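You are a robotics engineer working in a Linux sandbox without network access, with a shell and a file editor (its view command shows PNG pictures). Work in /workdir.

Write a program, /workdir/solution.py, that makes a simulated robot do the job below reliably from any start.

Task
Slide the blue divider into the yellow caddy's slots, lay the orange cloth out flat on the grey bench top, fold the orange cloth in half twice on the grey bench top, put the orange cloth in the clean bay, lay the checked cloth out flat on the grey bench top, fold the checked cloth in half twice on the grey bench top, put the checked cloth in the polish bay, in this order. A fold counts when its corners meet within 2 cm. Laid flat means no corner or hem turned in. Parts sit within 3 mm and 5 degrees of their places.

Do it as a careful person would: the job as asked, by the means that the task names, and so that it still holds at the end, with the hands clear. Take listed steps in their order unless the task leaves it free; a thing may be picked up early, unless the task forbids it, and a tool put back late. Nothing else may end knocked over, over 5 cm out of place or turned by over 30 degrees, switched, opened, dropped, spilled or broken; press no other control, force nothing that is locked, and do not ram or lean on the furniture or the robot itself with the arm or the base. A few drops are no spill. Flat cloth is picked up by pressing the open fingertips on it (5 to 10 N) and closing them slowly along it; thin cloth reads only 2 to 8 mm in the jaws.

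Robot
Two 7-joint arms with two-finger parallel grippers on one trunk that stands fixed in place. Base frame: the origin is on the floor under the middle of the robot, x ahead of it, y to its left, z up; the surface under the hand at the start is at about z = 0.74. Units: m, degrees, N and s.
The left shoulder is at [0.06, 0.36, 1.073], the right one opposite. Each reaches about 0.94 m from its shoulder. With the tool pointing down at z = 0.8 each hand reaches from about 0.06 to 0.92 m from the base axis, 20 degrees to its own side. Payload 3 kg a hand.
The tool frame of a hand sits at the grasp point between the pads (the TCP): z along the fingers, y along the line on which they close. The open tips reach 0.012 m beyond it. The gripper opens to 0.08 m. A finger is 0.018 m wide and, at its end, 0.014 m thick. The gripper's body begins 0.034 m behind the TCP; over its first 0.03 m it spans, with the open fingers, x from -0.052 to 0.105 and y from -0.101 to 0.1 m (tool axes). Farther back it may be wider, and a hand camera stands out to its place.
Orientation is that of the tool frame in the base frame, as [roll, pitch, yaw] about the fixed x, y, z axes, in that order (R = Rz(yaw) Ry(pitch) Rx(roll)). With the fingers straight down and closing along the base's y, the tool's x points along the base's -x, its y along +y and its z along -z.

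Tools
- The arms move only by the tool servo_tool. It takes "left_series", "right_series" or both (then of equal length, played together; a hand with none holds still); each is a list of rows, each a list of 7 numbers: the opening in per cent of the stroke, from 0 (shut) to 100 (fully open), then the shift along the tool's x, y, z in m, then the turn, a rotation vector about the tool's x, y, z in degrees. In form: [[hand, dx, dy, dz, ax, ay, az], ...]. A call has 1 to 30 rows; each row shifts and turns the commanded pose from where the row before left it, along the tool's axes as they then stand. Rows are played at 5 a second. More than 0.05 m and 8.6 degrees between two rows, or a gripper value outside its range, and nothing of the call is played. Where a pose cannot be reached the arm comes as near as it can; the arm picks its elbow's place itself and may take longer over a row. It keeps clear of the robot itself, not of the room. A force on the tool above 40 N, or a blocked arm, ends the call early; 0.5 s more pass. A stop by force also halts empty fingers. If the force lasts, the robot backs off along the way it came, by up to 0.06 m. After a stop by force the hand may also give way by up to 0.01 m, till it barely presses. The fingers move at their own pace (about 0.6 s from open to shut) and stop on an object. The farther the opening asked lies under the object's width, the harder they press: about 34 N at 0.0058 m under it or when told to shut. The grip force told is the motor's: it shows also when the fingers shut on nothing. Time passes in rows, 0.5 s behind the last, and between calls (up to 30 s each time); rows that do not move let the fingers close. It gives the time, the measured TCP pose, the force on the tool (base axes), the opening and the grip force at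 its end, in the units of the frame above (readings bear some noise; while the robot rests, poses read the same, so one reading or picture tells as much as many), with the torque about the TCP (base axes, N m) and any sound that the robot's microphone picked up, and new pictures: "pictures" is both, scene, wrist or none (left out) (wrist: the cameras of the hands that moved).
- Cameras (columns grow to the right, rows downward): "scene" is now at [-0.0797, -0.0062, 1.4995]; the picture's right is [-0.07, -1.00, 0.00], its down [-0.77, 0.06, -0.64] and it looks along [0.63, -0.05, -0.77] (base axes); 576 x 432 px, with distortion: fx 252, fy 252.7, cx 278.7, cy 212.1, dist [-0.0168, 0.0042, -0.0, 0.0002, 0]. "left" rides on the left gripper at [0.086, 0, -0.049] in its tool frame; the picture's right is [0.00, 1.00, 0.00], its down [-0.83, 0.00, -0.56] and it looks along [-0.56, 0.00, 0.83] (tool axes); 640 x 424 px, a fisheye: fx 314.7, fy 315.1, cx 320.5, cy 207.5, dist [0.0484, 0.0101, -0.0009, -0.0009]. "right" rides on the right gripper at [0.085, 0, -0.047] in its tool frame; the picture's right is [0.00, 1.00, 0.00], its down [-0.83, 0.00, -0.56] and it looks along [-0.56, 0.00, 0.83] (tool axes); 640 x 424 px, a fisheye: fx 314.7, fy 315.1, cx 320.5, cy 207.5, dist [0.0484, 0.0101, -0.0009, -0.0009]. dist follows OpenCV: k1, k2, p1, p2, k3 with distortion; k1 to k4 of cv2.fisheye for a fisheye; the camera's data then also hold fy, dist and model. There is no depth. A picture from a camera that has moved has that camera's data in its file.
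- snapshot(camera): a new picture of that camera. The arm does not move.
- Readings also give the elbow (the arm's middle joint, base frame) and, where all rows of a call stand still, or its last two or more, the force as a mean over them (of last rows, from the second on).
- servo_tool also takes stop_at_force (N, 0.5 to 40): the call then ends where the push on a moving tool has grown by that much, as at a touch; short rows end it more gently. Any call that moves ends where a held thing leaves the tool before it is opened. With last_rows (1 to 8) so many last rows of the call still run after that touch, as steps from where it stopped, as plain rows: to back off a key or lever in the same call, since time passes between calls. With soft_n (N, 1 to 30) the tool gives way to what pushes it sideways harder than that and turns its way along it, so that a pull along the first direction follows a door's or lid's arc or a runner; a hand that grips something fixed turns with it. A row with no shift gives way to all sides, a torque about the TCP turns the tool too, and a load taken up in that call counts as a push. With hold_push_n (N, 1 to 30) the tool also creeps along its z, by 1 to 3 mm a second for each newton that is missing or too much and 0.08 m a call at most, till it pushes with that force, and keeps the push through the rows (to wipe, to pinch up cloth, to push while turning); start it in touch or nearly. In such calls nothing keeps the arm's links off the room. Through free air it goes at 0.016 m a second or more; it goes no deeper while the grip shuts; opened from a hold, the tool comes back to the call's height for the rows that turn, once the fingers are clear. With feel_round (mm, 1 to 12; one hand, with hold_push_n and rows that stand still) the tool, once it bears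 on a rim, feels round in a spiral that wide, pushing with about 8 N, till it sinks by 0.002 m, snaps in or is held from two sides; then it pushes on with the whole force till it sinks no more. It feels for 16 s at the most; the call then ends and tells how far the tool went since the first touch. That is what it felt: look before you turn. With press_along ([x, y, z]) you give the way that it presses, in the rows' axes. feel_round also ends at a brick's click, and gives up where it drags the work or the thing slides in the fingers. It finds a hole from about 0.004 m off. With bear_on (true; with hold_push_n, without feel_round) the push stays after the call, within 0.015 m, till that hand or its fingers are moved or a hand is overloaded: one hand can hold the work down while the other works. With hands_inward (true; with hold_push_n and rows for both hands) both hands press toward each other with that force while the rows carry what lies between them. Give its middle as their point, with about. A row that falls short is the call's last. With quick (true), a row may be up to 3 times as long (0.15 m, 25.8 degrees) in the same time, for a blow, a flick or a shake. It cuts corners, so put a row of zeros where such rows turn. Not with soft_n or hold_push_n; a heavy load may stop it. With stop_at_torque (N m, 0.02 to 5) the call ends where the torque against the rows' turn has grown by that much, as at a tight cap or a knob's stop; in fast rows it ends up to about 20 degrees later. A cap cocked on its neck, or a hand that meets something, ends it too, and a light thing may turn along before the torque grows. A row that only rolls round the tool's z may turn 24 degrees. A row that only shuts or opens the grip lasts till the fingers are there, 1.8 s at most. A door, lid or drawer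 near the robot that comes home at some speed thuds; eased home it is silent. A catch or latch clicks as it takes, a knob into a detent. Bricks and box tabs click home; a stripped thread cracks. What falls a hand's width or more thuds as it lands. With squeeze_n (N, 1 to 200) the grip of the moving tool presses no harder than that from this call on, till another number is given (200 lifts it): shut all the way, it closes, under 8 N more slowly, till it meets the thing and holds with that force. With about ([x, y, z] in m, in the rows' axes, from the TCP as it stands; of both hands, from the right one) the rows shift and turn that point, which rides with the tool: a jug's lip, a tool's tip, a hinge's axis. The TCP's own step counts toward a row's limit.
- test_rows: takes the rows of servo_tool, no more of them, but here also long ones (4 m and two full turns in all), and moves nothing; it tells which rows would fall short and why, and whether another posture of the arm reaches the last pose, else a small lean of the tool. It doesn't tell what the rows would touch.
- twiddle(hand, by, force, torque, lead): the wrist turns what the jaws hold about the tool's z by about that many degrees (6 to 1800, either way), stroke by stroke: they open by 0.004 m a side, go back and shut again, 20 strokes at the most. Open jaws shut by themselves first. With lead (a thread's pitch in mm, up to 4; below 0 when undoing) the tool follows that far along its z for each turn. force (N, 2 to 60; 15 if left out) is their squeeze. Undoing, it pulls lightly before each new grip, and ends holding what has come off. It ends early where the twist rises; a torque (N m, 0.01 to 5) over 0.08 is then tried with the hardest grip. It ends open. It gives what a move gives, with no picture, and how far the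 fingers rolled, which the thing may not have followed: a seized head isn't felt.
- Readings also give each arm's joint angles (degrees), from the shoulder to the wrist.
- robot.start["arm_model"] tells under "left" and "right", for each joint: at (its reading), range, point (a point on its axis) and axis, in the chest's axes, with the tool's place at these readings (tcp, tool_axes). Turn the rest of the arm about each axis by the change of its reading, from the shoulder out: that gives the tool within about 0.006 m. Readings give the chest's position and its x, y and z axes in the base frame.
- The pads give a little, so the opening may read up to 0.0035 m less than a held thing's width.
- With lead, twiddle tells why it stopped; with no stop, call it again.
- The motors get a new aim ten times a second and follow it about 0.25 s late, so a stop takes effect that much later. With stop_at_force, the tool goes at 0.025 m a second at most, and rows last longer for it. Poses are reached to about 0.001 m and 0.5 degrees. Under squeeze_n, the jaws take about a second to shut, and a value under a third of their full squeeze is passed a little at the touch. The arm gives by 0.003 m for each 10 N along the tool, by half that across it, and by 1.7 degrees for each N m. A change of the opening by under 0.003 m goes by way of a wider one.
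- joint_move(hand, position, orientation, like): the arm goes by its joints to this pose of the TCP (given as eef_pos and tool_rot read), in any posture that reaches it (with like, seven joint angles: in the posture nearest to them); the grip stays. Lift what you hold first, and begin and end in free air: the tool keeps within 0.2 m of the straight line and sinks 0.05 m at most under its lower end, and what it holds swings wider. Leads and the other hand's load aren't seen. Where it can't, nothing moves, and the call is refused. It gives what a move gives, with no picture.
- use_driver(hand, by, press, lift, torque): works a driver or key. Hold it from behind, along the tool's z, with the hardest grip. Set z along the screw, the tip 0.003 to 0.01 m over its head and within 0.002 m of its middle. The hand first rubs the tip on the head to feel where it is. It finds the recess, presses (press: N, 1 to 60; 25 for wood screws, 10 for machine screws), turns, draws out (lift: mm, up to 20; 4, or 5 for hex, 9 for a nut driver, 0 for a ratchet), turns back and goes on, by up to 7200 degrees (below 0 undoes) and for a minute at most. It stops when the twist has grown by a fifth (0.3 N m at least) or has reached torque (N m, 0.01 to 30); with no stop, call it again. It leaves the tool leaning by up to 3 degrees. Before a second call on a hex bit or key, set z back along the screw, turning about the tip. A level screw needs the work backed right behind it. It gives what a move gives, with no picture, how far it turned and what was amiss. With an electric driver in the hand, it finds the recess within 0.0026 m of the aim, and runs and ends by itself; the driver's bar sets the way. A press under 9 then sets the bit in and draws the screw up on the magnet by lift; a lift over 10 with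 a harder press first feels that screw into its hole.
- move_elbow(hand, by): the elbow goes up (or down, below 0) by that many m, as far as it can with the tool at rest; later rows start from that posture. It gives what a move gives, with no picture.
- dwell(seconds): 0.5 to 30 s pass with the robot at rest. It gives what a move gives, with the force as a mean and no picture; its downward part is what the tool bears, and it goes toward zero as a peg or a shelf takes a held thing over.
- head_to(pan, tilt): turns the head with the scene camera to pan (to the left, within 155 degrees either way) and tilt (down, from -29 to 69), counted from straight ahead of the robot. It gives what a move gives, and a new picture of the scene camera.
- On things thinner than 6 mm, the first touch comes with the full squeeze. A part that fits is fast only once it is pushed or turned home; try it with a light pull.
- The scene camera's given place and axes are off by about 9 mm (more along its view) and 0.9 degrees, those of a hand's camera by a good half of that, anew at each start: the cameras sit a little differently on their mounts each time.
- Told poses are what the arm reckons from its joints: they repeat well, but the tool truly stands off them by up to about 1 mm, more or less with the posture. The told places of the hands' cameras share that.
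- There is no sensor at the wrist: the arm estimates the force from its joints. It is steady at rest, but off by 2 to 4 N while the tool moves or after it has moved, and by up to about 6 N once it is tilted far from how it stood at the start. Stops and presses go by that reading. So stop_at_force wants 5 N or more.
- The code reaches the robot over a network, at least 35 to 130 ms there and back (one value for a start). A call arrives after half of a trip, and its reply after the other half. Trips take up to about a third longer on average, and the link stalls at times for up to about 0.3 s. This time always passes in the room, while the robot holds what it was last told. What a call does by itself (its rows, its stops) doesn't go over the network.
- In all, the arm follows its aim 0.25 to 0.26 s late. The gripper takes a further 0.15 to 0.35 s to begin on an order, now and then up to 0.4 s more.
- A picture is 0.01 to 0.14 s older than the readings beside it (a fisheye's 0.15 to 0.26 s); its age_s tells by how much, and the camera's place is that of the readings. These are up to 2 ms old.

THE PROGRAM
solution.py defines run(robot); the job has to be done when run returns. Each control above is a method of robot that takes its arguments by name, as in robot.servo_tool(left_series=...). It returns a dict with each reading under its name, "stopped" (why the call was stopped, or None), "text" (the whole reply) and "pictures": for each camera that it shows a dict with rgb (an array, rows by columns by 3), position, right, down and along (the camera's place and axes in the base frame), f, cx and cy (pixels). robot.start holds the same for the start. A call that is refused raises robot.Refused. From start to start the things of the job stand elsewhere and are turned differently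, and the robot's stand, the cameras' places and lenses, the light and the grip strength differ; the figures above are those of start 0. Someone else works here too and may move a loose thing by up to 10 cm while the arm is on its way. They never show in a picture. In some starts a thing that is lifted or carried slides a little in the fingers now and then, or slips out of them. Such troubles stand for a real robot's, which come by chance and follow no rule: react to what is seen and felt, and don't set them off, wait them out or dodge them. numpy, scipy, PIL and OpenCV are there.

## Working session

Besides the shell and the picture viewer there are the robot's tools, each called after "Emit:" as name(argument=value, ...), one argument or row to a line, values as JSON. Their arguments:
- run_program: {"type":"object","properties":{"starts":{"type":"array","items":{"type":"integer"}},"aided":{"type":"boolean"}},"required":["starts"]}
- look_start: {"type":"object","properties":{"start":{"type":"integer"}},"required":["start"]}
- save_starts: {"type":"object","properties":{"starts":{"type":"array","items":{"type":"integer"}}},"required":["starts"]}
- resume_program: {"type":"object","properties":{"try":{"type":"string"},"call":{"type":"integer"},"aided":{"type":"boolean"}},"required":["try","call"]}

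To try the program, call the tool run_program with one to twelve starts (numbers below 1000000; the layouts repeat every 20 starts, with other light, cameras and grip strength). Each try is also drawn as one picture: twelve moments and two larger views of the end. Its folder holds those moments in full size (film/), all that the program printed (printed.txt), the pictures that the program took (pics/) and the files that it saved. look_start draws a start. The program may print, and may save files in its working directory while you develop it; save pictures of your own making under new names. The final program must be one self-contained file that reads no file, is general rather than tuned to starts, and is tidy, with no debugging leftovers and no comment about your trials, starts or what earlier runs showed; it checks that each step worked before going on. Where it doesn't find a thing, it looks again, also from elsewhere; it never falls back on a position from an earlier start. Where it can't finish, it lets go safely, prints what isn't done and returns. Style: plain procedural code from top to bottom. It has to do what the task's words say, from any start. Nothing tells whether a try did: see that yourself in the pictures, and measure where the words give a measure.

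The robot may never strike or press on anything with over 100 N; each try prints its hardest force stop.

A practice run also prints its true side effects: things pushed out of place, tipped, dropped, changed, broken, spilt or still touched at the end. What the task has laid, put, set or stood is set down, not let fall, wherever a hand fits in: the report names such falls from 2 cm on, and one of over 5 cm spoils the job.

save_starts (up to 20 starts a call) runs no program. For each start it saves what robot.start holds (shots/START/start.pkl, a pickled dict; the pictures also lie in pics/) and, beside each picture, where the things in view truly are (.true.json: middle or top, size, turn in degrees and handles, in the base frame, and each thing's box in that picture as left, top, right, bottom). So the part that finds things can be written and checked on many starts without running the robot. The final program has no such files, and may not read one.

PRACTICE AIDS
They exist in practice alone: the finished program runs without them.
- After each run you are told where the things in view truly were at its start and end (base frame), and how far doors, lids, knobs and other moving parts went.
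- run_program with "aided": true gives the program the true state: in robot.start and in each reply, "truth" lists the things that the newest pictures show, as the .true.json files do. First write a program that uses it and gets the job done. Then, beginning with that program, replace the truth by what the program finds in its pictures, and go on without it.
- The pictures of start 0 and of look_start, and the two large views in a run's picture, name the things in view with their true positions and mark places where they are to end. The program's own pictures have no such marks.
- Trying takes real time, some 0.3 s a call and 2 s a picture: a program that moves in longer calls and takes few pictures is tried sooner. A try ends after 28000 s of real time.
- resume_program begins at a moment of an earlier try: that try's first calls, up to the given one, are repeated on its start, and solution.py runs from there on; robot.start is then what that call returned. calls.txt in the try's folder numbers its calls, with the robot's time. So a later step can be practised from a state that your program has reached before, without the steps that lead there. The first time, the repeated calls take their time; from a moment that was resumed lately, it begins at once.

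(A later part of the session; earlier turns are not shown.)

```bash
cd /workdir; for s in 0 1 2 3 4 5 6 7 8 9 10 11; do echo "=== $s"; grep -E "^(state|hem|slide|draw|FOLDED|STOWED|end at|pair score|   STOP|   SHORT|VARIANT \{'bias)" runs/012_start$s/log.txt | cut -c1-210; done
```

```text
=== 0
state orange 0 share 0.30 corners [112. 179. 130.  26.] sides 162 true [154. 182. 163.  29.] open 0.3
pair score 0.78 [ 0.352 -0.21 ] [ 0.488 -0.347] off true [5. 5.]
   SHORT [[0.014, 0.034, 0.052, 3.572, 1.398, 0.1], [0.0, 0.001, 0.045, 0.028, 0.1, 0.2]] head pan, tilt: [-4.2, 50.6]
state orange 1 share 0.29 corners [126.  16. 119. 185.] sides 169 true [136.  25. 162. 179.] open 0.3
pair score 0.92 [ 0.353 -0.211] [ 0.488 -0.347] off true [6. 5.]
   SHORT [[0.011, 0.029, 0.051, 3.228, 1.248, 0.1], [0.0, 0.0, 0.045, 0.072, 0.0, 0.1]] head pan, tilt: [-4.2, 50.6]
state orange 2 share 0.29 corners [126.  16. 119. 185.] sides 169 true [136.  23. 162. 179.] open 0.3
pair score 0.96 [ 0.337 -0.246] [ 0.487 -0.348] off true [42.  4.]
   SHORT [[0.019, 0.059, 0.057, 7.941, 2.197, 0.1], [0.002, 0.011, 0.073, 5.741, 2.4, 0.3]] head pan, tilt: [-4.2, 50.6]
   SHORT [[0.145, 0.397, 0.074, 53.5, 15.4, 0.1], [0.024, 0.099, 0.278, 55.7, 22.1, 0.0]] head pan, tilt: [-4.2, 50.6]
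   SHORT [[0.145, 0.397, 0.072, 53.5, 15.4, 0.1], [0.024, 0.101, 0.278, 55.7, 22.1, 0.0]] head pan, tilt: [-4.2, 50.6]
   SHORT [[0.145, 0.397, 0.072, 53.5, 15.4, 0.1], [0.024, 0.101, 0.278, 55.7, 22.1, 0.0]] head pan, tilt: [-4.2, 50.6]
   SHORT [[0.145, 0.397, 0.072, 53.5, 15.4, 0.1], [0.024, 0.101, 0.278, 55.7, 22.1, 0.0]] head pan, tilt: [-4.2, 50.6]
   SHORT [[0.145, 0.397, 0.072, 53.5, 15.4, 0.1], [0.024, 0.101, 0.278, 55.7, 22.1, 0.0]] head pan, tilt: [-4.2, 50.6]
   SHORT [[0.145, 0.397, 0.072, 53.5, 15.4, 0.1], [0.024, 0.102, 0.278, 55.7, 22.1, 0.0]] head pan, tilt: [-4.2, 50.6]
state orange 3 share 0.30 corners [132.  12.  95. 179.] sides 164 true [142.  19. 162. 184.] open 0.3
pair score 1.29 [ 0.407 -0.18 ] [ 0.488 -0.347] off true [31.  5.]
state orange 4 share 0.87 corners [34. 33.  4.  6.] sides 27 true [32. 40.  0.  1.] open 0.88
hem
state orange 5 share 0.75 corners [16.  6. 67. 59.] sides 66 true [14.  4. 61. 53.] open 0.8
slide
state orange 6 share 0.98 corners [12.  3.  5.  5.] sides 7 true [10.  1.  2.  3.] open 1.0
hem
   STOP call 85 stopped in row 3 (right hand): the force on the tool passed its limit at 40 N (the readings are from after the stop); the commanded pose is now the me
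state orange 7 share 0.87 corners [10.  4. 40. 46.] sides 37 true [ 8.  2. 37. 51.] open 0.89
slide
   STOP call 98 stopped in row 4 (right hand): the force on the tool passed its limit at 40 N (the readings are from after the stop); the commanded pose is now the me
   SHORT [[0.191, 0.001, 0.002, 0.0, 0.0, 0.0], [0.191, 0.0, 0.003, 0.1, 0.1, 0.0]] stopped in row 4 (right hand): the force on the tool passed its limit at 40 N (the readings are from after the stop); the comm
state orange 8 share 0.87 corners [11.  4. 40. 44.] sides 37 true [ 9.  4. 35. 48.] open 0.88
slide
state orange 9 share 0.98 corners [8. 4. 5. 5.] sides 4 true [5. 1. 0. 3.] open 1.0
VARIANT {'bias2': 0.006, 'hems': 0, 'op2': 0.06, 'tilt': 35, 'pz': 0.002, 'deep': 0.025, 'aside': 0.025, 'across': 0.04, 'low': 0.03}
FOLDED [0.14 0.27] corners [2. 3. 5. 4.] sides 3 rect [0.138 0.278] PAIRS [  4.   5. 273. 274. 276. 277.]
FOLDED [0.14 0.14] corners [ 5. 22.  2.  8.] sides 16 rect [0.161 0.167] PAIRS [ 36. 130. 144. 157. 158. 195.]
end at -0.004
   SHORT [[0.0, 0.001, 0.022, 0.2, 0.2, 0.1], [0.0, 0.001, 0.0, 0.2, 0.2, 0.2]] stops so far: 2, the hardest at 40 N
drawn #132 t=263(708) | L [0.2263, 0.0081, 0.7684] F[2.1, -1.1, 0.9] w79.9 elb 0.20 [10, 8, -5, 127, 1, 45, -75]
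=== 1
state orange 0 share 0.28 corners [ 31. 122. 188. 115.] sides 170 true [ 86. 117. 225. 110.] open 0.3
pair score 0.90 [ 0.455 -0.211] [ 0.589 -0.345] off true [7. 8.]
   SHORT [[0.006, 0.053, 0.056, 6.684, 2.249, 0.2], [0.005, 0.012, 0.073, 4.984, 2.0, 0.4]] head pan, tilt: [-2.6, 47.4]
   SHORT [[0.048, 0.393, 0.074, 49.5, 17.1, 0.2], [0.052, 0.098, 0.279, 51.2, 22.0, 0.4]] head pan, tilt: [-2.6, 47.4]
   SHORT [[0.048, 0.392, 0.073, 49.5, 17.1, 0.2], [0.073, 0.102, 0.279, 51.2, 22.0, 0.4]] head pan, tilt: [-2.6, 47.4]
   SHORT [[0.048, 0.393, 0.072, 49.5, 17.1, 0.2], [0.073, 0.102, 0.279, 51.2, 22.0, 0.4]] head pan, tilt: [-2.6, 47.4]
   SHORT [[0.048, 0.393, 0.072, 49.5, 17.1, 0.2], [0.073, 0.102, 0.277, 51.2, 22.0, 0.4]] head pan, tilt: [-2.6, 47.4]
   SHORT [[0.048, 0.393, 0.072, 49.5, 17.1, 0.2], [0.074, 0.103, 0.277, 51.2, 22.0, 0.4]] head pan, tilt: [-2.6, 47.4]
   SHORT [[0.048, 0.393, 0.072, 49.5, 17.1, 0.2], [0.074, 0.102, 0.277, 51.2, 22.0, 0.4]] head pan, tilt: [-2.6, 47.4]
state orange 1 share 0.29 corners [133.  12. 111. 177.] sides 162 true [143.  21. 160. 182.] open 0.3
pair score 0.90 [ 0.516 -0.172] [ 0.589 -0.347] off true [24.  6.]
   STOP call 51 stopped in row 22 (left hand): the held thing left the tool; the commanded pose is now the measured one
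   SHORT [[0.001, 0.006, 0.001, 0.2, 0.2, 0.0]] stopped in row 22 (left hand): the held thing left the tool; the commanded pose is now the measured one
state orange 2 share 0.23 corners [ 22. 151. 209. 123.] sides 191 true [103. 158. 233. 171.] open 0.24
draw [ 0.515 -0.331] 98
state orange 3 share 0.24 corners [219. 151.  16.  88.] sides 202 true [296. 178.  73. 185.] open 0.26
pair score 1.33 [0.6   0.027] [ 0.611 -0.168] off true [119.  34.]
state orange 4 share 0.33 corners [ 42.  55. 175. 104.] sides 162 true [143.  61. 213. 100.] open 0.34
pair score 2.60 [0.58  0.012] [ 0.61  -0.165] off true [ 4. 75.]
state orange 5 share 0.49 corners [ 45. 181.   5.  24.] sides 166 true [ 64. 277.   3.  18.] open 0.51
pair score 2.36 [ 0.525 -0.123] [ 0.649 -0.352] off true [7. 4.]
state orange 6 share 0.84 corners [26. 41.  6. 14.] sides 44 true [49. 79.  3. 13.] open 0.85
hem
state orange 7 share 0.83 corners [ 4.  6. 41. 42.] sides 44 true [ 4.  2. 37. 30.] open 0.87
slide
state orange 8 share 0.98 corners [ 2.  6.  6. 11.] sides 5 true [ 4.  1.  0. 10.] open 1.0
VARIANT {'bias2': 0.006, 'hems': 0.018, 'op2': 0.06, 'tilt': 45, 'pz': 0.002, 'deep': 0.025, 'aside': 0.025, 'across': 0.04, 'low': 0.016}
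FOLDED [0.14 0.27] corners [1. 1. 6. 7.] sides 4 rect [0.278 0.14 ] PAIRS [  9.  28. 268. 270. 277. 279.]
FOLDED [0.14 0.14] corners [9. 4. 4. 8.] sides 5 rect [0.145 0.146] PAIRS [ 7. 14. 18. 27. 31. 36.]
end at 0.01
   SHORT [[0.015, 0.001, 0.003, 0.2, 0.1, 0.8]] head pan, tilt: [-2.6, 47.4]
drawn #154 t=331(935) | L [0.3185, 0.0075, 0.7248] F[5.9, 1.3, 8.2] w79.9 elb 0.21 [29, 9, -24, 127, 5, 44, -78]
=== 2
state orange 0 share 0.28 corners [ 31. 121. 189. 115.] sides 170 true [ 85. 117. 226. 111.] open 0.3
pair score 0.94 [ 0.452 -0.211] [ 0.587 -0.345] off true [5. 6.]
   SHORT [[0.006, 0.052, 0.056, 6.502, 1.977, 0.2], [0.005, 0.011, 0.073, 5.202, 2.2, 0.1]] head pan, tilt: [-7.1, 47.2]
   SHORT [[0.049, 0.394, 0.073, 49.7, 17.2, 0.2], [0.051, 0.099, 0.278, 51.0, 21.8, 0.1]] head pan, tilt: [-7.1, 47.2]
   SHORT [[0.049, 0.394, 0.07, 49.7, 17.2, 0.2], [0.073, 0.1, 0.278, 51.0, 21.8, 0.1]] head pan, tilt: [-7.1, 47.2]
   SHORT [[0.049, 0.394, 0.07, 49.7, 17.2, 0.2], [0.073, 0.1, 0.278, 51.0, 21.8, 0.1]] head pan, tilt: [-7.1, 47.2]
   SHORT [[0.049, 0.394, 0.07, 49.7, 17.2, 0.2], [0.073, 0.1, 0.278, 51.0, 21.8, 0.1]] head pan, tilt: [-7.1, 47.2]
   SHORT [[0.049, 0.394, 0.07, 49.7, 17.2, 0.2], [0.073, 0.1, 0.278, 51.0, 21.8, 0.1]] head pan, tilt: [-7.1, 47.2]
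   SHORT [[0.049, 0.394, 0.07, 49.7, 17.2, 0.2], [0.073, 0.1, 0.278, 51.0, 21.8, 0.1]] head pan, tilt: [-7.1, 47.2]
state orange 1 share 0.30 corners [134.  12. 101. 177.] sides 162 true [143.  19. 161. 183.] open 0.3
draw [ 0.487 -0.22 ] 36
   STOP call 49 stopped in row 5 (right hand): the arm was blocked (forearm on something outside); the commanded pose is now the measured one
   SHORT [[0.006, 0.106, 0.063, 30.0, 0.1, 0.1]] stopped in row 5 (right hand): the arm was blocked (forearm on something outside); the commanded pose is now the measured one
state orange 2 share 0.17 corners [184.  12. 133. 233.] sides 219 true [208.  59. 174. 237.] open 0.19
draw [ 0.607 -0.382] 19
   SHORT [[0.002, 0.0, 0.01, 0.1, 0.5, 0.0]] stops so far: 1
state orange 3 share 0.17 corners [187.  42.  97. 220.] sides 206 true [220.  40. 125. 252.] open 0.19
draw [ 0.658 -0.372] 75
state orange 4 share 0.32 corners [  4.  45. 167. 184.] sides 169 true [ 32.  46. 193. 220.] open 0.35
pair score 2.14 [0.588 0.016] [ 0.569 -0.271] off true [29. 10.]
state orange 5 share 0.41 corners [ 52. 199.  22.   6.] sides 189 true [ 74. 207.  17.   3.] open 0.44
pair score 2.44 [ 0.529 -0.128] [ 0.707 -0.305] off true [4. 7.]
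state orange 6 share 0.84 corners [12.  8. 45.  5.] sides 40 true [12.  9. 45.  3.] open 0.86
hem
state orange 7 share 0.75 corners [64. 57.  9.  4.] sides 67 true [66. 54.  9.  2.] open 0.8
slide
state orange 8 share 0.97 corners [11.  2. 11.  7.] sides 7 true [14.  7.  6.  2.] open 0.98
VARIANT {'bias2': 0.006, 'hems': 0, 'op2': 0.07, 'tilt': 45, 'pz': 0.002, 'deep': 0.025, 'aside': 0.0, 'across': 0.04, 'low': 0.03}
FOLDED [0.14 0.27] corners [2. 1. 4. 7.] sides 3 rect [0.28  0.139] PAIRS [ 14.  16. 267. 272. 274. 279.]
FOLDED [0.14 0.14] corners [ 6.  4.  8. 11.] sides 8 rect [0.137 0.153] PAIRS [13. 19. 21. 28. 31. 42.]
end at -0.008
   SHORT [[0.012, 0.001, 0.001, 0.2, 0.2, 0.3]] stops so far: 1
drawn #144 t=306(875) | L [0.3171, -0.0063, 0.7233] F[-0.3, -4.7, 5.9] w80.0 elb 0.19 [9, 8, -4, 127, 0, 45, -75]
=== 3
state orange 0 share 0.28 corners [ 32. 121. 188. 114.] sides 169 true [ 86. 116. 224. 111.] open 0.3
pair score 0.94 [ 0.452 -0.209] [ 0.585 -0.345] off true [3. 6.]
   SHORT [[0.007, 0.034, 0.051, 3.684, 1.213, 0.6], [0.001, 0.0, 0.045, 0.184, 0.0, 0.2]] head pan, tilt: [-3.4, 46.5]
state orange 1 share 0.28 corners [ 32. 120. 187. 115.] sides 169 true [ 85. 115. 223. 111.] open 0.3
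pair score 0.96 [ 0.453 -0.209] [ 0.587 -0.345] off true [4. 6.]
   SHORT [[0.002, 0.026, 0.051, 2.89, 0.81, 0.1], [0.001, 0.0, 0.046, 0.41, 0.1, 0.1]] head pan, tilt: [-3.4, 46.5]
state orange 2 share 0.28 corners [126.  16. 119. 186.] sides 170 true [139.  20. 161. 181.] open 0.3
pair score 1.10 [ 0.522 -0.183] [ 0.587 -0.345] off true [16.  6.]
   STOP call 43 stopped in row 27 (right hand): the held thing left the tool; the commanded pose is now the measured one
   SHORT [[0.0, 0.018, 0.0, 0.043, 0.357, 0.0]] stopped in row 27 (right hand): the held thing left the tool; the commanded pose is now the measured one
state orange 3 share 0.16 corners [ 31. 130. 229. 173.] sides 213 true [ 42. 185. 230. 209.] open 0.18
draw [ 0.594 -0.079] 74
state orange 4 share 0.18 corners [ 40. 168. 202. 115.] sides 190 true [110. 165. 201. 112.] open 0.2
draw [ 0.638 -0.045] 44
state orange 5 share 0.37 corners [ 16.  41. 116. 188.] sides 184 true [ 30.  36. 129. 257.] open 0.39
pair score 1.95 [0.539 0.008] [ 0.493 -0.243] off true [70.  4.]
state orange 6 share 0.43 corners [202.  22.  14.  46.] sides 183 true [274.  18.  12.  58.] open 0.45
pair score 2.50 [ 0.533 -0.151] [ 0.704 -0.313] off true [5. 5.]
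   SHORT [[0.003, 0.036, 0.053, 4.141, 0.245, 0.0], [0.001, 0.0, 0.045, 0.041, 0.2, 0.0]] head pan, tilt: [-3.4, 46.5]
state orange 7 share 0.42 corners [202.  21.  15.  48.] sides 183 true [274.  18.  13.  58.] open 0.45
pair score 1.81 [ 0.533 -0.151] [0.665 0.019] off true [5. 2.]
state orange 8 share 0.77 corners [57. 28.  4. 30.] sides 52 true [87. 54.  0. 54.] open 0.79
hem
state orange 9 share 0.74 corners [16.  3. 56. 59.] sides 56 true [17.  3. 57. 57.] open 0.78
slide
state orange 10 share 0.91 corners [ 3. 17. 25.  7.] sides 23 true [ 3. 15. 23. 15.] open 0.92
hem
state orange 11 share 0.83 corners [16.  3. 39. 40.] sides 34 true [14.  3. 40. 45.] open 0.84
slide
state orange 12 share 0.91 corners [ 5. 17. 24.  3.] sides 20 true [10. 14. 23. 11.] open 0.93
VARIANT {'bias2': 0.006, 'hems': 0, 'op2': 0.07, 'tilt': 35, 'pz': 0.002, 'deep': 0.025, 'aside': 0.025, 'across': 0.04, 'low': 0.03}
FOLDED [0.14 0.27] corners [15.  3.  5. 13.] sides 15 rect [0.268 0.137] PAIRS [ 10.  19. 244. 254. 262. 272.]
FOLDED [0.14 0.14] corners [ 2.  7. 12.  9.] sides 9 rect [0.156 0.146] PAIRS [17. 17. 22. 27. 38. 48.]
end at -0.009
drawn #167 t=363(1011) | L [0.3041, 0.0005, 0.7302] F[0.8, 1.6, 1.9] w80.0 elb 0.21 [29, 9, -24, 127, 5, 44, -78]
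STOWED [ 43.  65.  93. 155. 197. 235.]
=== 4
state orange 0 share 0.28 corners [ 32. 120. 187. 115.] sides 169 true [ 87. 117. 225. 110.] open 0.3
pair score 0.90 [ 0.402 -0.262] [ 0.534 -0.398] off true [7. 3.]
   SHORT [[0.009, 0.05, 0.055, 6.646, 1.925, 0.2], [0.006, 0.01, 0.073, 4.846, 1.9, 0.0]] head pan, tilt: [-10.7, 50.3]
   SHORT [[0.096, 0.394, 0.078, 48.2, 16.5, 0.2], [0.051, 0.102, 0.279, 49.9, 22.0, 0.1]] head pan, tilt: [-10.7, 50.3]
   SHORT [[0.096, 0.394, 0.077, 48.2, 16.6, 0.2], [0.069, 0.105, 0.279, 49.9, 22.0, 0.1]] head pan, tilt: [-10.7, 50.3]
   SHORT [[0.096, 0.394, 0.076, 48.2, 16.5, 0.2], [0.069, 0.105, 0.277, 49.9, 22.0, 0.1]] head pan, tilt: [-10.7, 50.3]
   SHORT [[0.096, 0.394, 0.076, 48.2, 16.5, 0.2], [0.069, 0.105, 0.278, 49.9, 22.0, 0.1]] head pan, tilt: [-10.7, 50.3]
   SHORT [[0.096, 0.394, 0.076, 48.2, 16.5, 0.2], [0.069, 0.105, 0.277, 49.9, 22.0, 0.1]] head pan, tilt: [-10.7, 50.3]
   SHORT [[0.096, 0.394, 0.076, 48.2, 16.5, 0.2], [0.069, 0.105, 0.278, 49.9, 22.0, 0.1]] head pan, tilt: [-10.7, 50.3]
state orange 1 share 0.29 corners [134.  12. 108. 175.] sides 160 true [143.  18. 162. 184.] open 0.3
pair score 1.49 [ 0.537 -0.399] [ 0.354 -0.29 ] off true [ 3. 57.]
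   SHORT [[0.047, 0.051, 0.058, 9.431, 8.44, 0.1], [0.002, 0.018, 0.065, 5.731, 1.4, 0.1]] head pan, tilt: [-10.7, 50.3]
state orange 2 share 0.28 corners [ 32. 120. 187. 115.] sides 169 true [ 87. 116. 224. 110.] open 0.3
pair score 0.74 [ 0.405 -0.26 ] [ 0.536 -0.397] off true [7. 4.]
   SHORT [[0.013, 0.053, 0.056, 6.155, 2.532, 0.0], [0.007, 0.011, 0.073, 4.855, 2.2, 0.0]] head pan, tilt: [-10.7, 50.3]
   SHORT [[0.089, 0.391, 0.071, 48.3, 17.2, 0.0], [0.048, 0.1, 0.278, 49.6, 21.8, 0.0]] head pan, tilt: [-10.7, 50.3]
   SHORT [[0.089, 0.391, 0.07, 48.3, 17.2, 0.0], [0.066, 0.103, 0.278, 49.6, 21.8, 0.0]] head pan, tilt: [-10.7, 50.3]
   SHORT [[0.089, 0.391, 0.069, 48.3, 17.2, 0.0], [0.066, 0.103, 0.278, 49.6, 21.8, 0.0]] head pan, tilt: [-10.7, 50.3]
   SHORT [[0.089, 0.391, 0.069, 48.3, 17.2, 0.0], [0.066, 0.103, 0.278, 49.6, 21.8, 0.0]] head pan, tilt: [-10.7, 50.3]
   SHORT [[0.089, 0.391, 0.069, 48.3, 17.2, 0.0], [0.066, 0.103, 0.277, 49.6, 21.8, 0.0]] head pan, tilt: [-10.7, 50.3]
   SHORT [[0.089, 0.391, 0.069, 48.3, 17.2, 0.0], [0.066, 0.104, 0.277, 49.6, 21.8, 0.0]] head pan, tilt: [-10.7, 50.3]
state orange 3 share 0.29 corners [133.  12. 111. 175.] sides 161 true [142.  20. 162. 184.] open 0.3
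pair score 1.58 [ 0.459 -0.224] [ 0.537 -0.399] off true [31.  3.]
   SHORT [[0.001, 0.001, 0.036, 0.047, 0.206, 0.2], [0.0, 0.0, 0.023, 0.053, 0.0, 0.0]] head pan, tilt: [-10.7, 50.3]
state orange 4 share 0.28 corners [ 32. 121. 188. 115.] sides 169 true [ 87. 117. 225. 110.] open 0.3
draw [ 0.52  -0.373] 34
state orange 5 share 0.43 corners [179.   7.  55.  89.] sides 167 true [230.   7.  69. 113.] open 0.45
< truncated lines 172-354 >
...002, 0.0, 0.0, 0.1]] stopped in row 5 (right hand): the force on the tool passed its limit at 40 N (the readings are from after the stop); the co
state orange 9 share 0.85 corners [ 5.  4. 44. 24.] sides 42 true [ 8.  4. 33. 20.] open 0.9
slide
state orange 10 share 0.95 corners [11.  8.  4.  8.] sides 13 true [8. 8. 3. 3.] open 0.97
hem
   STOP call 135 stopped in row 3 (right hand): the force on the tool passed its limit at 40 N (the readings are from after the stop); the commanded pose is now the me
state orange 11 share 0.73 corners [ 4.  3. 61. 79.] sides 78 true [ 8.  1. 58. 83.] open 0.77
slide
state orange 12 share 0.96 corners [13.  8.  5.  4.] sides 15 true [10.  6.  1.  3.] open 0.98
pair score 1.72 [ 0.652 -0.028] [ 0.675 -0.293] off true [7. 2.]
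state orange 13 share 0.95 corners [25.  7.  5.  3.] sides 19 true [22.  6.  2.  3.] open 0.97
hem
   STOP call 167 stopped in row 1 (right hand): the force on the tool passed its limit at 40 N (the readings are from after the stop); the commanded pose is now the me
   SHORT [[0.0, 0.001, 0.08, 0.0, 0.1, 0.1], [0.0, 0.0, 0.08, 0.0, 0.0, 0.1]] stopped in row 1 (right hand): the force on the tool passed its limit at 40 N (the readings are from after the stop); the commanded 
state orange 14 share 0.54 corners [ 12.   4. 125. 119.] sides 129 true [ 11.   4. 122. 118.] open 0.56
VARIANT {'bias2': 0.006, 'hems': 0, 'op2': 0.07, 'tilt': 45, 'pz': 0.002, 'deep': 0.025, 'aside': 0.0, 'across': 0.04, 'low': 0.016}
=== 9
state orange 0 share 0.28 corners [ 31. 122. 189. 116.] sides 171 true [ 85. 116. 225. 112.] open 0.3
pair score 0.99 [ 0.402 -0.261] [ 0.536 -0.394] off true [5. 7.]
   SHORT [[0.008, 0.035, 0.053, 4.023, 1.641, 0.1], [0.0, 0.001, 0.045, 0.023, 0.1, 0.0]] head pan, tilt: [-7.8, 48.4]
state orange 1 share 0.28 corners [ 31. 121. 189. 116.] sides 171 true [ 84. 115. 225. 112.] open 0.3
pair score 0.97 [ 0.403 -0.259] [ 0.538 -0.393] off true [4. 8.]
   SHORT [[0.013, 0.056, 0.056, 7.208, 2.594, 0.1], [0.004, 0.009, 0.073, 5.108, 2.5, 0.2]] head pan, tilt: [-7.8, 48.4]
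   SHORT [[0.093, 0.388, 0.068, 49.2, 16.6, 0.1], [0.053, 0.098, 0.278, 51.3, 21.5, 0.2]] head pan, tilt: [-7.8, 48.4]
   SHORT [[0.093, 0.389, 0.066, 49.2, 16.6, 0.1], [0.071, 0.097, 0.278, 51.3, 21.5, 0.2]] head pan, tilt: [-7.8, 48.4]
   SHORT [[0.093, 0.389, 0.066, 49.2, 16.6, 0.1], [0.071, 0.097, 0.278, 51.3, 21.5, 0.2]] head pan, tilt: [-7.8, 48.4]
   SHORT [[0.093, 0.389, 0.066, 49.2, 16.6, 0.1], [0.071, 0.097, 0.278, 51.3, 21.5, 0.2]] head pan, tilt: [-7.8, 48.4]
   SHORT [[0.093, 0.389, 0.066, 49.2, 16.6, 0.1], [0.071, 0.097, 0.278, 51.3, 21.5, 0.2]] head pan, tilt: [-7.8, 48.4]
   SHORT [[0.093, 0.389, 0.066, 49.2, 16.6, 0.1], [0.071, 0.097, 0.278, 51.3, 21.5, 0.2]] head pan, tilt: [-7.8, 48.4]
state orange 2 share 0.28 corners [137.  12. 101. 178.] sides 163 true [143.  21. 160. 182.] open 0.3
pair score 1.03 [ 0.353 -0.298] [ 0.536 -0.399] off true [63.  3.]
   SHORT [[0.051, 0.065, 0.067, 11.296, 8.71, 0.1], [0.002, 0.02, 0.065, 6.396, 1.3, 0.1]] head pan, tilt: [-7.8, 48.4]
state orange 3 share 0.28 corners [ 31. 122. 190. 116.] sides 171 true [ 85. 116. 225. 112.] open 0.3
pair score 1.09 [ 0.406 -0.258] [ 0.536 -0.394] off true [6. 7.]
   SHORT [[0.011, 0.049, 0.055, 6.095, 2.433, 0.0], [0.006, 0.009, 0.073, 4.695, 2.3, 0.0]] head pan, tilt: [-7.8, 48.4]
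   SHORT [[0.091, 0.395, 0.078, 48.3, 17.6, 0.0], [0.049, 0.1, 0.278, 49.6, 21.7, 0.0]] head pan, tilt: [-7.8, 48.4]
   SHORT [[0.091, 0.394, 0.076, 48.3, 17.6, 0.0], [0.067, 0.098, 0.278, 49.6, 21.7, 0.0]] head pan, tilt: [-7.8, 48.4]
   SHORT [[0.091, 0.394, 0.076, 48.3, 17.6, 0.0], [0.067, 0.098, 0.278, 49.6, 21.7, 0.0]] head pan, tilt: [-7.8, 48.4]
   SHORT [[0.091, 0.394, 0.076, 48.3, 17.6, 0.0], [0.067, 0.098, 0.278, 49.6, 21.7, 0.0]] head pan, tilt: [-7.8, 48.4]
   SHORT [[0.091, 0.394, 0.076, 48.3, 17.6, 0.0], [0.067, 0.098, 0.278, 49.6, 21.7, 0.0]] head pan, tilt: [-7.8, 48.4]
   SHORT [[0.091, 0.394, 0.076, 48.3, 17.6, 0.0], [0.067, 0.098, 0.278, 49.6, 21.7, 0.0]] head pan, tilt: [-7.8, 48.4]
state orange 4 share 0.29 corners [136.  11. 104. 178.] sides 163 true [142.  20. 161. 182.] open 0.3
draw [ 0.521 -0.374] 38
state orange 5 share 0.42 corners [196.  25.  28.  63.] sides 181 true [233.  21.  23. 101.] open 0.45
pair score 2.43 [ 0.637 -0.328] [ 0.471 -0.179] off true [7. 8.]
   SHORT [[0.002, 0.041, 0.055, 5.982, 0.696, 0.2], [0.01, 0.02, 0.079, 4.982, 2.9, 0.0]] head pan, tilt: [-7.8, 48.4]
state orange 6 share 0.42 corners [196.  24.  28.  63.] sides 181 true [233.  21.  23. 101.] open 0.45
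pair score 1.89 [ 0.471 -0.177] [ 0.635 -0.329] off true [8. 6.]
   SHORT [[0.002, 0.029, 0.053, 4.138, 0.125, 0.2], [0.001, 0.001, 0.045, 0.362, 0.2, 0.2]] head pan, tilt: [-7.8, 48.4]
state orange 7 share 0.42 corners [196.  22.  29.  67.] sides 181 true [234.  18.  26. 103.] open 0.45
pair score 2.18 [ 0.471 -0.178] [ 0.635 -0.329] off true [7. 6.]
   SHORT [[0.003, 0.027, 0.054, 3.88, 0.365, 0.1], [0.001, 0.0, 0.045, 0.22, 0.2, 0.2]] head pan, tilt: [-7.8, 48.4]
state orange 8 share 0.42 corners [196.  27.  27.  60.] sides 180 true [232.  24.  22. 100.] open 0.45
pair score 1.96 [ 0.471 -0.176] [ 0.584 -0.015] off true [ 8. 52.]
state orange 9 share 0.50 corners [103.  46.   3. 111.] sides 111 true [118.  78.   3. 133.] open 0.52
pair score 2.49 [ 0.499 -0.047] [ 0.471 -0.205] off true [22.  5.]
state orange 10 share 0.66 corners [109.  10.   4.  72.] sides 103 true [210.   9.   3. 126.] open 0.67
pair score 1.01 [ 0.711 -0.035] [ 0.714 -0.191] off true [103.   4.]
state orange 11 share 0.59 corners [107.  41.   6.  69.] sides 94 true [204.  47.   1. 129.] open 0.6
pair score 2.79 [ 0.468 -0.011] [ 0.472 -0.211] off true [59.  5.]
state orange 12 share 0.62 corners [79. 29.  6. 83.] sides 83 true [99. 39.  1. 80.] open 0.64
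pair score 2.19 [ 0.449 -0.048] [ 0.445 -0.232] off true [5. 6.]
state orange 13 share 0.68 corners [91. 16.  4. 70.] sides 87 true [100.  20.   2. 113.] open 0.71
pair score 2.97 [ 0.464 -0.009] [ 0.447 -0.206] off true [44.  5.]
state orange 14 share 0.63 corners [79. 29.  6. 86.] sides 84 true [94. 54.  2. 94.] open 0.64
VARIANT {'bias2': 0.006, 'hems': 0.018, 'op2': 0.07, 'tilt': 45, 'pz': 0.002, 'deep': 0.025, 'aside': 0.0, 'across': 0.04, 'low': 0.016}
=== 10
   SHORT [[0.002, 0.001, 0.008, 0.0, 0.4, 0.5]] head pan, tilt: [-8.2, 51.6]
state orange 0 share 0.29 corners [126.  16. 119. 185.] sides 170 true [137.  19. 163. 180.] open 0.3
pair score 0.95 [ 0.351 -0.311] [ 0.487 -0.446] off true [5. 5.]
   SHORT [[0.023, 0.06, 0.055, 6.608, 2.467, 0.1], [0.001, 0.009, 0.073, 4.308, 2.5, 0.2]] head pan, tilt: [-8.2, 51.6]
state orange 1 share 0.29 corners [126.  16. 119. 185.] sides 169 true [136.  21. 163. 180.] open 0.3
pair score 0.85 [ 0.35  -0.312] [ 0.487 -0.446] off true [6. 5.]
   SHORT [[0.025, 0.073, 0.06, 9.138, 3.332, 0.1], [0.002, 0.01, 0.073, 5.038, 2.1, 0.2]] head pan, tilt: [-8.2, 51.6]
   SHORT [[0.133, 0.373, 0.064, 47.4, 15.6, 0.0], [0.021, 0.1, 0.278, 51.5, 21.9, 0.2]] head pan, tilt: [-8.2, 51.6]
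   SHORT [[0.133, 0.373, 0.064, 47.4, 15.6, 0.0], [0.021, 0.101, 0.278, 51.5, 21.9, 0.2]] head pan, tilt: [-8.2, 51.6]
   SHORT [[0.133, 0.373, 0.064, 47.4, 15.6, 0.0], [0.021, 0.102, 0.278, 51.5, 21.9, 0.2]] head pan, tilt: [-8.2, 51.6]
   SHORT [[0.133, 0.373, 0.064, 47.4, 15.6, 0.0], [0.021, 0.102, 0.278, 51.5, 21.9, 0.2]] head pan, tilt: [-8.2, 51.6]
   SHORT [[0.133, 0.373, 0.064, 47.4, 15.6, 0.0], [0.021, 0.101, 0.278, 51.5, 21.9, 0.2]] head pan, tilt: [-8.2, 51.6]
   SHORT [[0.133, 0.373, 0.064, 47.4, 15.6, 0.0], [0.021, 0.101, 0.278, 51.5, 21.9, 0.2]] head pan, tilt: [-8.2, 51.6]
state orange 2 share 0.29 corners [136.  12. 105. 175.] sides 160 true [142.  20. 161. 183.] open 0.3
pair score 0.93 [ 0.408 -0.279] [ 0.488 -0.448] off true [30.  5.]
   SHORT [[0.011, 0.04, 0.069, 12.246, 3.388, 0.1], [0.001, 0.011, 0.066, 11.446, 1.5, 0.1]] head pan, tilt: [-8.2, 51.6]
state orange 3 share 0.29 corners [126.  16. 118. 186.] sides 170 true [138.  19. 163. 180.] open 0.3
pair score 1.37 [ 0.352 -0.311] [ 0.485 -0.447] off true [5. 4.]
   SHORT [[0.025, 0.073, 0.06, 8.984, 3.395, 0.0], [0.002, 0.01, 0.073, 4.884, 2.2, 0.0]] head pan, tilt: [-8.2, 51.6]
state orange 4 share 0.29 corners [126.  16. 119. 186.] sides 170 true [138.  19. 163. 180.] open 0.3
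draw [ 0.472 -0.423] 35
   STOP call 58 stopped in row 3 (right hand): the force on the tool passed its limit at 40 N (the readings are from after the stop); the commanded pose is now the me
state orange 5 share 0.31 corners [127.   5. 110. 180.] sides 166 true [145.   1. 156. 175.] open 0.32
pair score 1.56 [ 0.351 -0.312] [ 0.503 -0.457] off true [6. 5.]
   SHORT [[0.024, 0.064, 0.058, 7.053, 1.506, 0.2], [0.003, 0.013, 0.073, 4.053, 2.1, 0.0]] stops so far: 1, the hardest at 40 N
state orange 6 share 0.31 corners [128.   4. 110. 179.] sides 165 true [145.   1. 156. 175.] open 0.32
pair score 0.84 [ 0.352 -0.31 ] [ 0.502 -0.457] off true [4. 5.]
   SHORT [[0.021, 0.065, 0.059, 7.924, 2.252, 0.3], [0.003, 0.009, 0.073, 5.024, 1.9, 0.0]] stops so far: 1, the hardest at 40 N
state orange 7 share 0.31 corners [128.   3. 111. 180.] sides 166 true [145.   1. 156. 175.] open 0.32
pair score 1.29 [ 0.352 -0.312] [ 0.502 -0.457] off true [6. 5.]
   SHORT [[0.023, 0.062, 0.059, 6.819, 1.262, 0.0], [0.003, 0.012, 0.073, 4.319, 2.1, 0.2]] stops so far: 1, the hardest at 40 N
state orange 8 share 0.31 corners [128.   4. 110. 180.] sides 166 true [145.   1. 156. 175.] open 0.32
pair score 1.35 [ 0.338 -0.347] [ 0.504 -0.456] off true [43.  4.]
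   SHORT [[0.033, 0.091, 0.063, 12.164, 2.794, 0.2], [0.005, 0.02, 0.102, 10.864, 4.7, 0.0]] stops so far: 1, the hardest at 40 N
   SHORT [[0.131, 0.365, 0.069, 48.0, 11.8, 0.2], [0.029, 0.095, 0.252, 49.3, 19.3, 0.0]] stops so far: 1, the hardest at 40 N
state orange 9 share 0.31 corners [127.   4. 110. 179.] sides 165 true [145.   1. 156. 175.] open 0.32
draw [ 0.491 -0.441] 39
   STOP call 81 stopped in row 4 (right hand): the force on the tool passed its limit at 40 N (the readings are from after the stop); the commanded pose is now the me
state orange 10 share 0.47 corners [105.   2. 127.  88.] sides 121 true [166.  25. 176. 110.] open 0.5
pair score 1.85 [ 0.594 -0.089] [ 0.443 -0.313] off true [20. 86.]
state orange 11 share 0.76 corners [36. 84.  3.  3.] sides 82 true [ 50. 140.   1.   4.] open 0.78
hem
state orange 12 share 0.81 corners [55. 52.  4.  3.] sides 50 true [73. 50. 11.  9.] open 0.86
slide
   STOP call 128 stopped in row 5 (right hand): the force on the tool passed its limit at 40 N (the readings are from after the stop); the commanded pose is now the me
   SHORT [[0.191, 0.001, 0.002, 0.1, 0.1, 0.0], [0.189, 0.001, 0.002, 0.0, 0.0, 0.0]] stopped in row 5 (right hand): the force on the tool passed its limit at 40 N (the readings are from after the stop); the co
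state orange 13 share 0.89 corners [22.  5. 28. 13.] sides 30 true [38.  2. 20.  7.] open 0.94
slide
state orange 14 share 0.97 corners [22.  6.  6.  4.] sides 5 true [37.  2.  3.  3.] open 1.0
VARIANT {'bias2': 0.006, 'hems': 0.018, 'op2': 0.07, 'tilt': 45, 'pz': 0.002, 'deep': 0.025, 'aside': 0.025, 'across': 0.04, 'low': 0.016}
FOLDED [0.14 0.27] corners [ 2. 18.  5. 17.] sides 14 rect [0.136 0.278] PAIRS [  8.  33. 244. 252. 274. 283.]
FOLDED [0.14 0.14] corners [ 2.  3.  1. 14.] sides 14 rect [0.137 0.164] PAIRS [13. 14. 20. 22. 29. 37.]
end at -0.016
   SHORT [[0.0, 0.0, 0.045, 0.1, 0.1, 0.1], [0.001, 0.0, 0.001, 0.0, 0.2, 0.1]] stops so far: 3, the hardest at 40 N
drawn #178 t=347(757) | L [0.2165, -0.0979, 0.7854] F[-2.7, 1.2, 0.1] w80.0 elb 0.28 [8, 8, -13, 127, 3, 45, -87]
=== 11
state orange 0 share 0.30 corners [112. 179. 130.  26.] sides 162 true [152. 180. 163.  31.] open 0.3
pair score 0.65 [ 0.45 -0.21] [ 0.587 -0.344] off true [4. 7.]
   SHORT [[0.006, 0.039, 0.054, 4.448, 1.132, 0.2], [0.001, 0.0, 0.045, 0.152, 0.1, 0.1]] head pan, tilt: [-1.1, 47.8]
state orange 1 share 0.28 corners [ 31. 118. 188. 115.] sides 169 true [ 83. 115. 225. 112.] open 0.3
pair score 0.97 [ 0.453 -0.21 ] [ 0.586 -0.346] off true [5. 5.]
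   SHORT [[0.004, 0.036, 0.053, 4.699, 1.622, 0.0], [0.0, 0.0, 0.045, 0.201, 0.1, 0.0]] head pan, tilt: [-1.1, 47.8]
state orange 2 share 0.28 corners [ 31. 118. 188. 115.] sides 169 true [ 83. 115. 225. 111.] open 0.3
pair score 1.31 [ 0.454 -0.208] [ 0.585 -0.347] off true [4. 4.]
   SHORT [[0.002, 0.02, 0.05, 2.325, 0.96, 0.0], [0.0, 0.0, 0.045, 0.025, 0.1, 0.1]] head pan, tilt: [-1.1, 47.8]
state orange 3 share 0.29 corners [126.  15. 118. 186.] sides 171 true [140.  17. 162. 182.] open 0.3
pair score 1.10 [ 0.454 -0.209] [ 0.586 -0.347] off true [5. 4.]
   SHORT [[0.004, 0.034, 0.053, 4.02, 1.416, 0.2], [0.001, 0.001, 0.045, 0.18, 0.1, 0.2]] head pan, tilt: [-1.1, 47.8]
state orange 4 share 0.28 corners [ 32. 118. 188. 115.] sides 169 true [ 83. 115. 225. 112.] open 0.3
draw [ 0.571 -0.326] 36
state orange 5 share 0.44 corners [ 72.  97.   5. 164.] sides 153 true [102. 134.   4. 213.] open 0.46
pair score 1.84 [0.597 0.026] [ 0.438 -0.22 ] off true [37. 89.]
state orange 6 share 0.42 corners [ 83.  99.   4. 171.] sides 159 true [125. 133.   4. 210.] open 0.44
pair score 1.81 [ 0.44 -0.21] [0.615 0.014] off true [92. 41.]
   STOP call 64 stopped in row 21 (left hand): the held thing left the tool; the commanded pose is now the measured one
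   SHORT [[0.0, 0.018, 0.0, 0.0, 0.1, 0.4]] stopped in row 21 (left hand): the held thing left the tool; the commanded pose is now the measured one
state orange 7 share 0.15 corners [ 36. 166. 253. 138.] sides 238 true [ 67. 205. 252. 168.] open 0.17
draw [ 0.625 -0.351] 34
state orange 8 share 0.19 corners [132.   8. 137. 233.] sides 216 true [151.  67. 208. 302.] open 0.22
draw [ 0.6   -0.071] 57
state orange 9 share 0.24 corners [165.  54.  60. 205.] sides 190 true [210.  64.  98. 243.] open 0.26
pair score 1.61 [0.628 0.013] [ 0.497 -0.156] off true [ 6. 36.]
state orange 10 share 0.54 corners [ 87. 137.  10.  14.] sides 133 true [ 83. 242.  11.  10.] open 0.56
pair score 2.65 [ 0.515 -0.048] [ 0.577 -0.303] off true [5. 2.]
state orange 11 share 0.88 corners [28. 26. 10.  4.] sides 32 true [52. 45.  6.  3.] open 0.89
hem
state orange 12 share 0.83 corners [45. 38.  4.  4.] sides 46 true [44. 36.  4. 16.] open 0.88
slide
state orange 13 share 0.98 corners [ 6.  3. 10.  2.] sides 7 true [2. 4. 6. 1.] open 0.98
VARIANT {'bias2': 0.006, 'hems': 0, 'op2': 0.07, 'tilt': 35, 'pz': 0.002, 'deep': 0.025, 'aside': 0.0, 'across': 0.04, 'low': 0.016}
FOLDED [0.14 0.27] corners [1. 6. 4. 5.] sides 3 rect [0.139 0.276] PAIRS [ 13.  19. 273. 273. 275. 276.]
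FOLDED [0.14 0.14] corners [6. 6. 8. 3.] sides 8 rect [0.155 0.138] PAIRS [ 8. 12. 17. 20. 21. 23.]
end at -0.006
drawn #166 t=370(994) | L [0.3034, -0.0179, 0.7301] F[2.8, 1.9, 2.6] w80.0 elb 0.21 [29, 9, -24, 127, 5, 45, -78]
STOWED [ 33.  53.  79. 195. 219. 250.]
```

```bash
cd /workdir && ls runs/012_start9 | head -30; sed -n 1,50p runs/012_start9/calls.txt | cut -c1-260; sed -n 1,30p runs/012_start9/log.txt | cut -c1-250
```

```text
calls.txt
film
film.png
log.txt
pics
printed.txt
solution.py
top01.pkl
top01.png
top02.pkl
top02.png
top03.pkl
top03.png
top04.pkl
top04.png
top05.pkl
top05.png
top06.pkl
top06.png
top07.pkl
top07.png
top08.pkl
top08.png
top09.pkl
top09.png
top10.pkl
top10.png
top11.pkl
top11.png
top12.pkl
1 2.5 s servo_tool
2 2.5 s snapshot
3 2.6 s snapshot
4 5.9 s servo_tool
5 6.0 s snapshot
6 6.1 s snapshot
7 8.8 s servo_tool
8 9.0 s snapshot
9 9.1 s snapshot
10 12.4 s servo_tool
11 12.5 s snapshot
12 18.6 s servo_tool
13 18.7 s snapshot
14 19.9 s servo_tool
15 21.4 s joint_move
16 25.5 s servo_tool
17 27.1 s servo_tool
18 30.0 s servo_tool
19 34.5 s servo_tool
20 35.7 s servo_tool
21 36.8 s servo_tool
22 43.0 s servo_tool
23 43.0 s snapshot
24 45.8 s servo_tool
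25 45.9 s snapshot
26 46.7 s servo_tool
27 48.3 s joint_move
28 50.5 s servo_tool
29 50.5 s snapshot
30 55.0 s servo_tool
31 58.3 s servo_tool
32 58.4 s snapshot
33 63.2 s servo_tool
34 65.2 s servo_tool
35 65.3 s snapshot
36 66.1 s servo_tool
37 66.2 s snapshot
38 67.0 s servo_tool
39 67.0 s snapshot
40 67.8 s servo_tool
41 67.9 s snapshot
42 68.7 s servo_tool
43 68.7 s snapshot
44 69.6 s servo_tool
45 69.6 s snapshot
46 71.7 s servo_tool
47 75.1 s servo_tool
48 75.1 s snapshot
49 79.2 s servo_tool
50 80.5 s servo_tool
labels 5.8
survey 0.17 [0.5247 0.2012 0.1025] true [0.525, 0.2, 0.767] front 0.297 wall -0.589 {'clean': np.float32(0.095), 'polish': np.float32(-0.095)} [ 0.1  0.7  7.1 -0.3  0.9 -0.1] [ 4.5 -3.2  1.8  0.1  0.4  0.1]
look01 #13 t=19(38) elb 0.28 [17, 1, 19, 108, -20, 86, -50]
    seen che [[744, -353, 744], [733, -242, 743], [680, -193, 744], [653, -366, 745]] open 0.27 top 0.796 sides [112, 72, 175, 92]
   straighten right [17.0, 1.1, 19.2, 107.8, -19.7, 85.8, -49.9]
touch #17 t=27(60) | R [0.6898, -0.2977, 0.7565] F[-1.0, 0.0, 6.0] w59.9 elb 0.26 [6, 43, 0, 106, -1, 31, 7]
pinch #18 t=30(87) | R [0.69, -0.2981, 0.7563] F[-0.7, -1.4, 10.9] w5.2 elb 0.25 [5, 43, 0, 106, -1, 31, 6]
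look02 #23 t=43(142) elb 0.24 [-2, 8, 9, 100, -26, 76, -76]
    seen che [[706, -503, 741], [813, -539, 744], [782, -430, 746], [731, -421, 742]] open 0.2 top 0.797 sides [113, 113, 52, 86]
   straighten right [13.1, 1.4, 23.1, 107.3, -19.6, 86.2, -50.0]
look03 #29 t=50(154) elb 0.24 [8, -19, 14, 130, -18, 78, -64]
    seen ora [[439, -339, 741], [400, -256, 741], [488, -233, 741], [535, -401, 741]] open 0.3 top 0.792 sides [92, 91, 174, 114]
state orange 0 share 0.28 corners [ 31. 122. 189. 116.] sides 171 true [ 85. 116. 225. 112.] open 0.3
VARIANT {'fingers': 0}
pair score 0.99 [ 0.402 -0.261] [ 0.536 -0.394] off true [5. 7.]
   SHORT [[0.008, 0.035, 0.053, 4.023, 1.641, 0.1], [0.0, 0.001, 0.045, 0.023, 0.1, 0.0]] head pan, tilt: [-7.8, 48.4]
look04 #32 t=58(166) elb 0.25 [7, -18, 15, 128, -18, 78, -64]
    seen ora [[439, -339, 741], [400, -256, 741], [488, -233, 741], [535, -401, 741]] open 0.3 top 0.792 sides [92, 91, 174, 114]
state orange 1 share 0.28 corners [ 31. 121. 189. 116.] sides 171 true [ 84. 115. 225. 112.] open 0.3
VARIANT {'fingers': 1.25}
pair score 0.97 [ 0.403 -0.259] [ 0.538 -0.393] off true [4. 8.]
   SHORT [[0.013, 0.056, 0.056, 7.208, 2.594, 0.1], [0.004, 0.009, 0.073, 5.108, 2.5, 0.2]] head pan, tilt: [-7.8, 48.4]
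   SHORT [[0.093, 0.388, 0.068, 49.2, 16.6, 0.1], [0.053, 0.098, 0.278, 51.3, 21.5, 0.2]] head pan, tilt: [-7.8, 48.4]
   SHORT [[0.093, 0.389, 0.066, 49.2, 16.6, 0.1], [0.071, 0.097, 0.278, 51.3, 21.5, 0.2]] head pan, tilt: [-7.8, 48.4]
   SHORT [[0.093, 0.389, 0.066, 49.2, 16.6, 0.1], [0.071, 0.097, 0.278, 51.3, 21.5, 0.2]] head pan, tilt: [-7.8, 48.4]
   SHORT [[0.093, 0.389, 0.066, 49.2, 16.6, 0.1], [0.071, 0.097, 0.278, 51.3, 21.5, 0.2]] head pan, tilt: [-7.8, 48.4]
   SHORT [[0.093, 0.389, 0.066, 49.2, 16.6, 0.1], [0.071, 0.097, 0.278, 51.3, 21.5, 0.2]] head pan, tilt: [-7.8, 48.4]
   SHORT [[0.093, 0.389, 0.066, 49.2, 16.6, 0.1], [0.071, 0.097, 0.278, 51.3, 21.5, 0.2]] head pan, tilt: [-7.8, 48.4]
look05 #45 t=70(190) elb 0.23 [2, 10, -2, 144, -4, 24, -137]
    seen ora [[439, -339, 741], [400, -256, 741], [488, -233, 741], [535, -401, 741]] open 0.3 top 0.792 sides [92, 91, 174, 114]
```

```bash
cd /workdir; grep -n "def travel" -B2 -A16 dev/old2_40_cloth.py | head -40; grep -n "def pinch" -A28 dev/old2_40_cloth.py
```

```text
168:def pinch(holds, opening):
169-    """Presses the open fingertips on the cloth and closes them along it. True if each hand has some."""
170-    for hand in holds:
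171-        W["opening"][hand] = opening
172-    ways = {hand: [above(xy, height, *turn) for height in (0.08, 0.025)] for hand, (xy, *turn) in holds.items()}
173-    if not travel({hand: ways.get(hand, resting(hand)) for hand in HANDS}, height=0.08):
174-        return False
175-    empty = list(holds)
176-    for wider in (0.0, 0.012):
177-        for hand in empty:
178-            W["opening"][hand] = min(opening + wider, STROKE)
179-        move({hand: [above(holds[hand][0], height, *holds[hand][1:]) for height in (0.008, 0.004, 0.0005)] for hand in empty}, step=0.009, rest=1)
180-        say("touch", empty)  #DEV
181-        play({hand: [pressed(hand, V["press"])] * 4 for hand in empty}, [min(opening + wider, STROKE)] * 2 + [0, 0], squeeze_n=V["squeeze"])
182-        say("pinch", empty)  #DEV
183-        empty = [hand for hand in holds if not held([hand])]
184-        if not empty:
185-            return True
186-        move({hand: raised(pose(hand), 0.01) for hand in empty})
187-    let_go(holds)
188-    return False
189-
190-
191-def let_go(hands, opening=0.035):
192-    grip(hands, opening)
193-    move({hand: raised(pose(hand), 0.05) for hand in hands}, step=0.02)
194-
195-
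196-def unpinch(hands, way):
```

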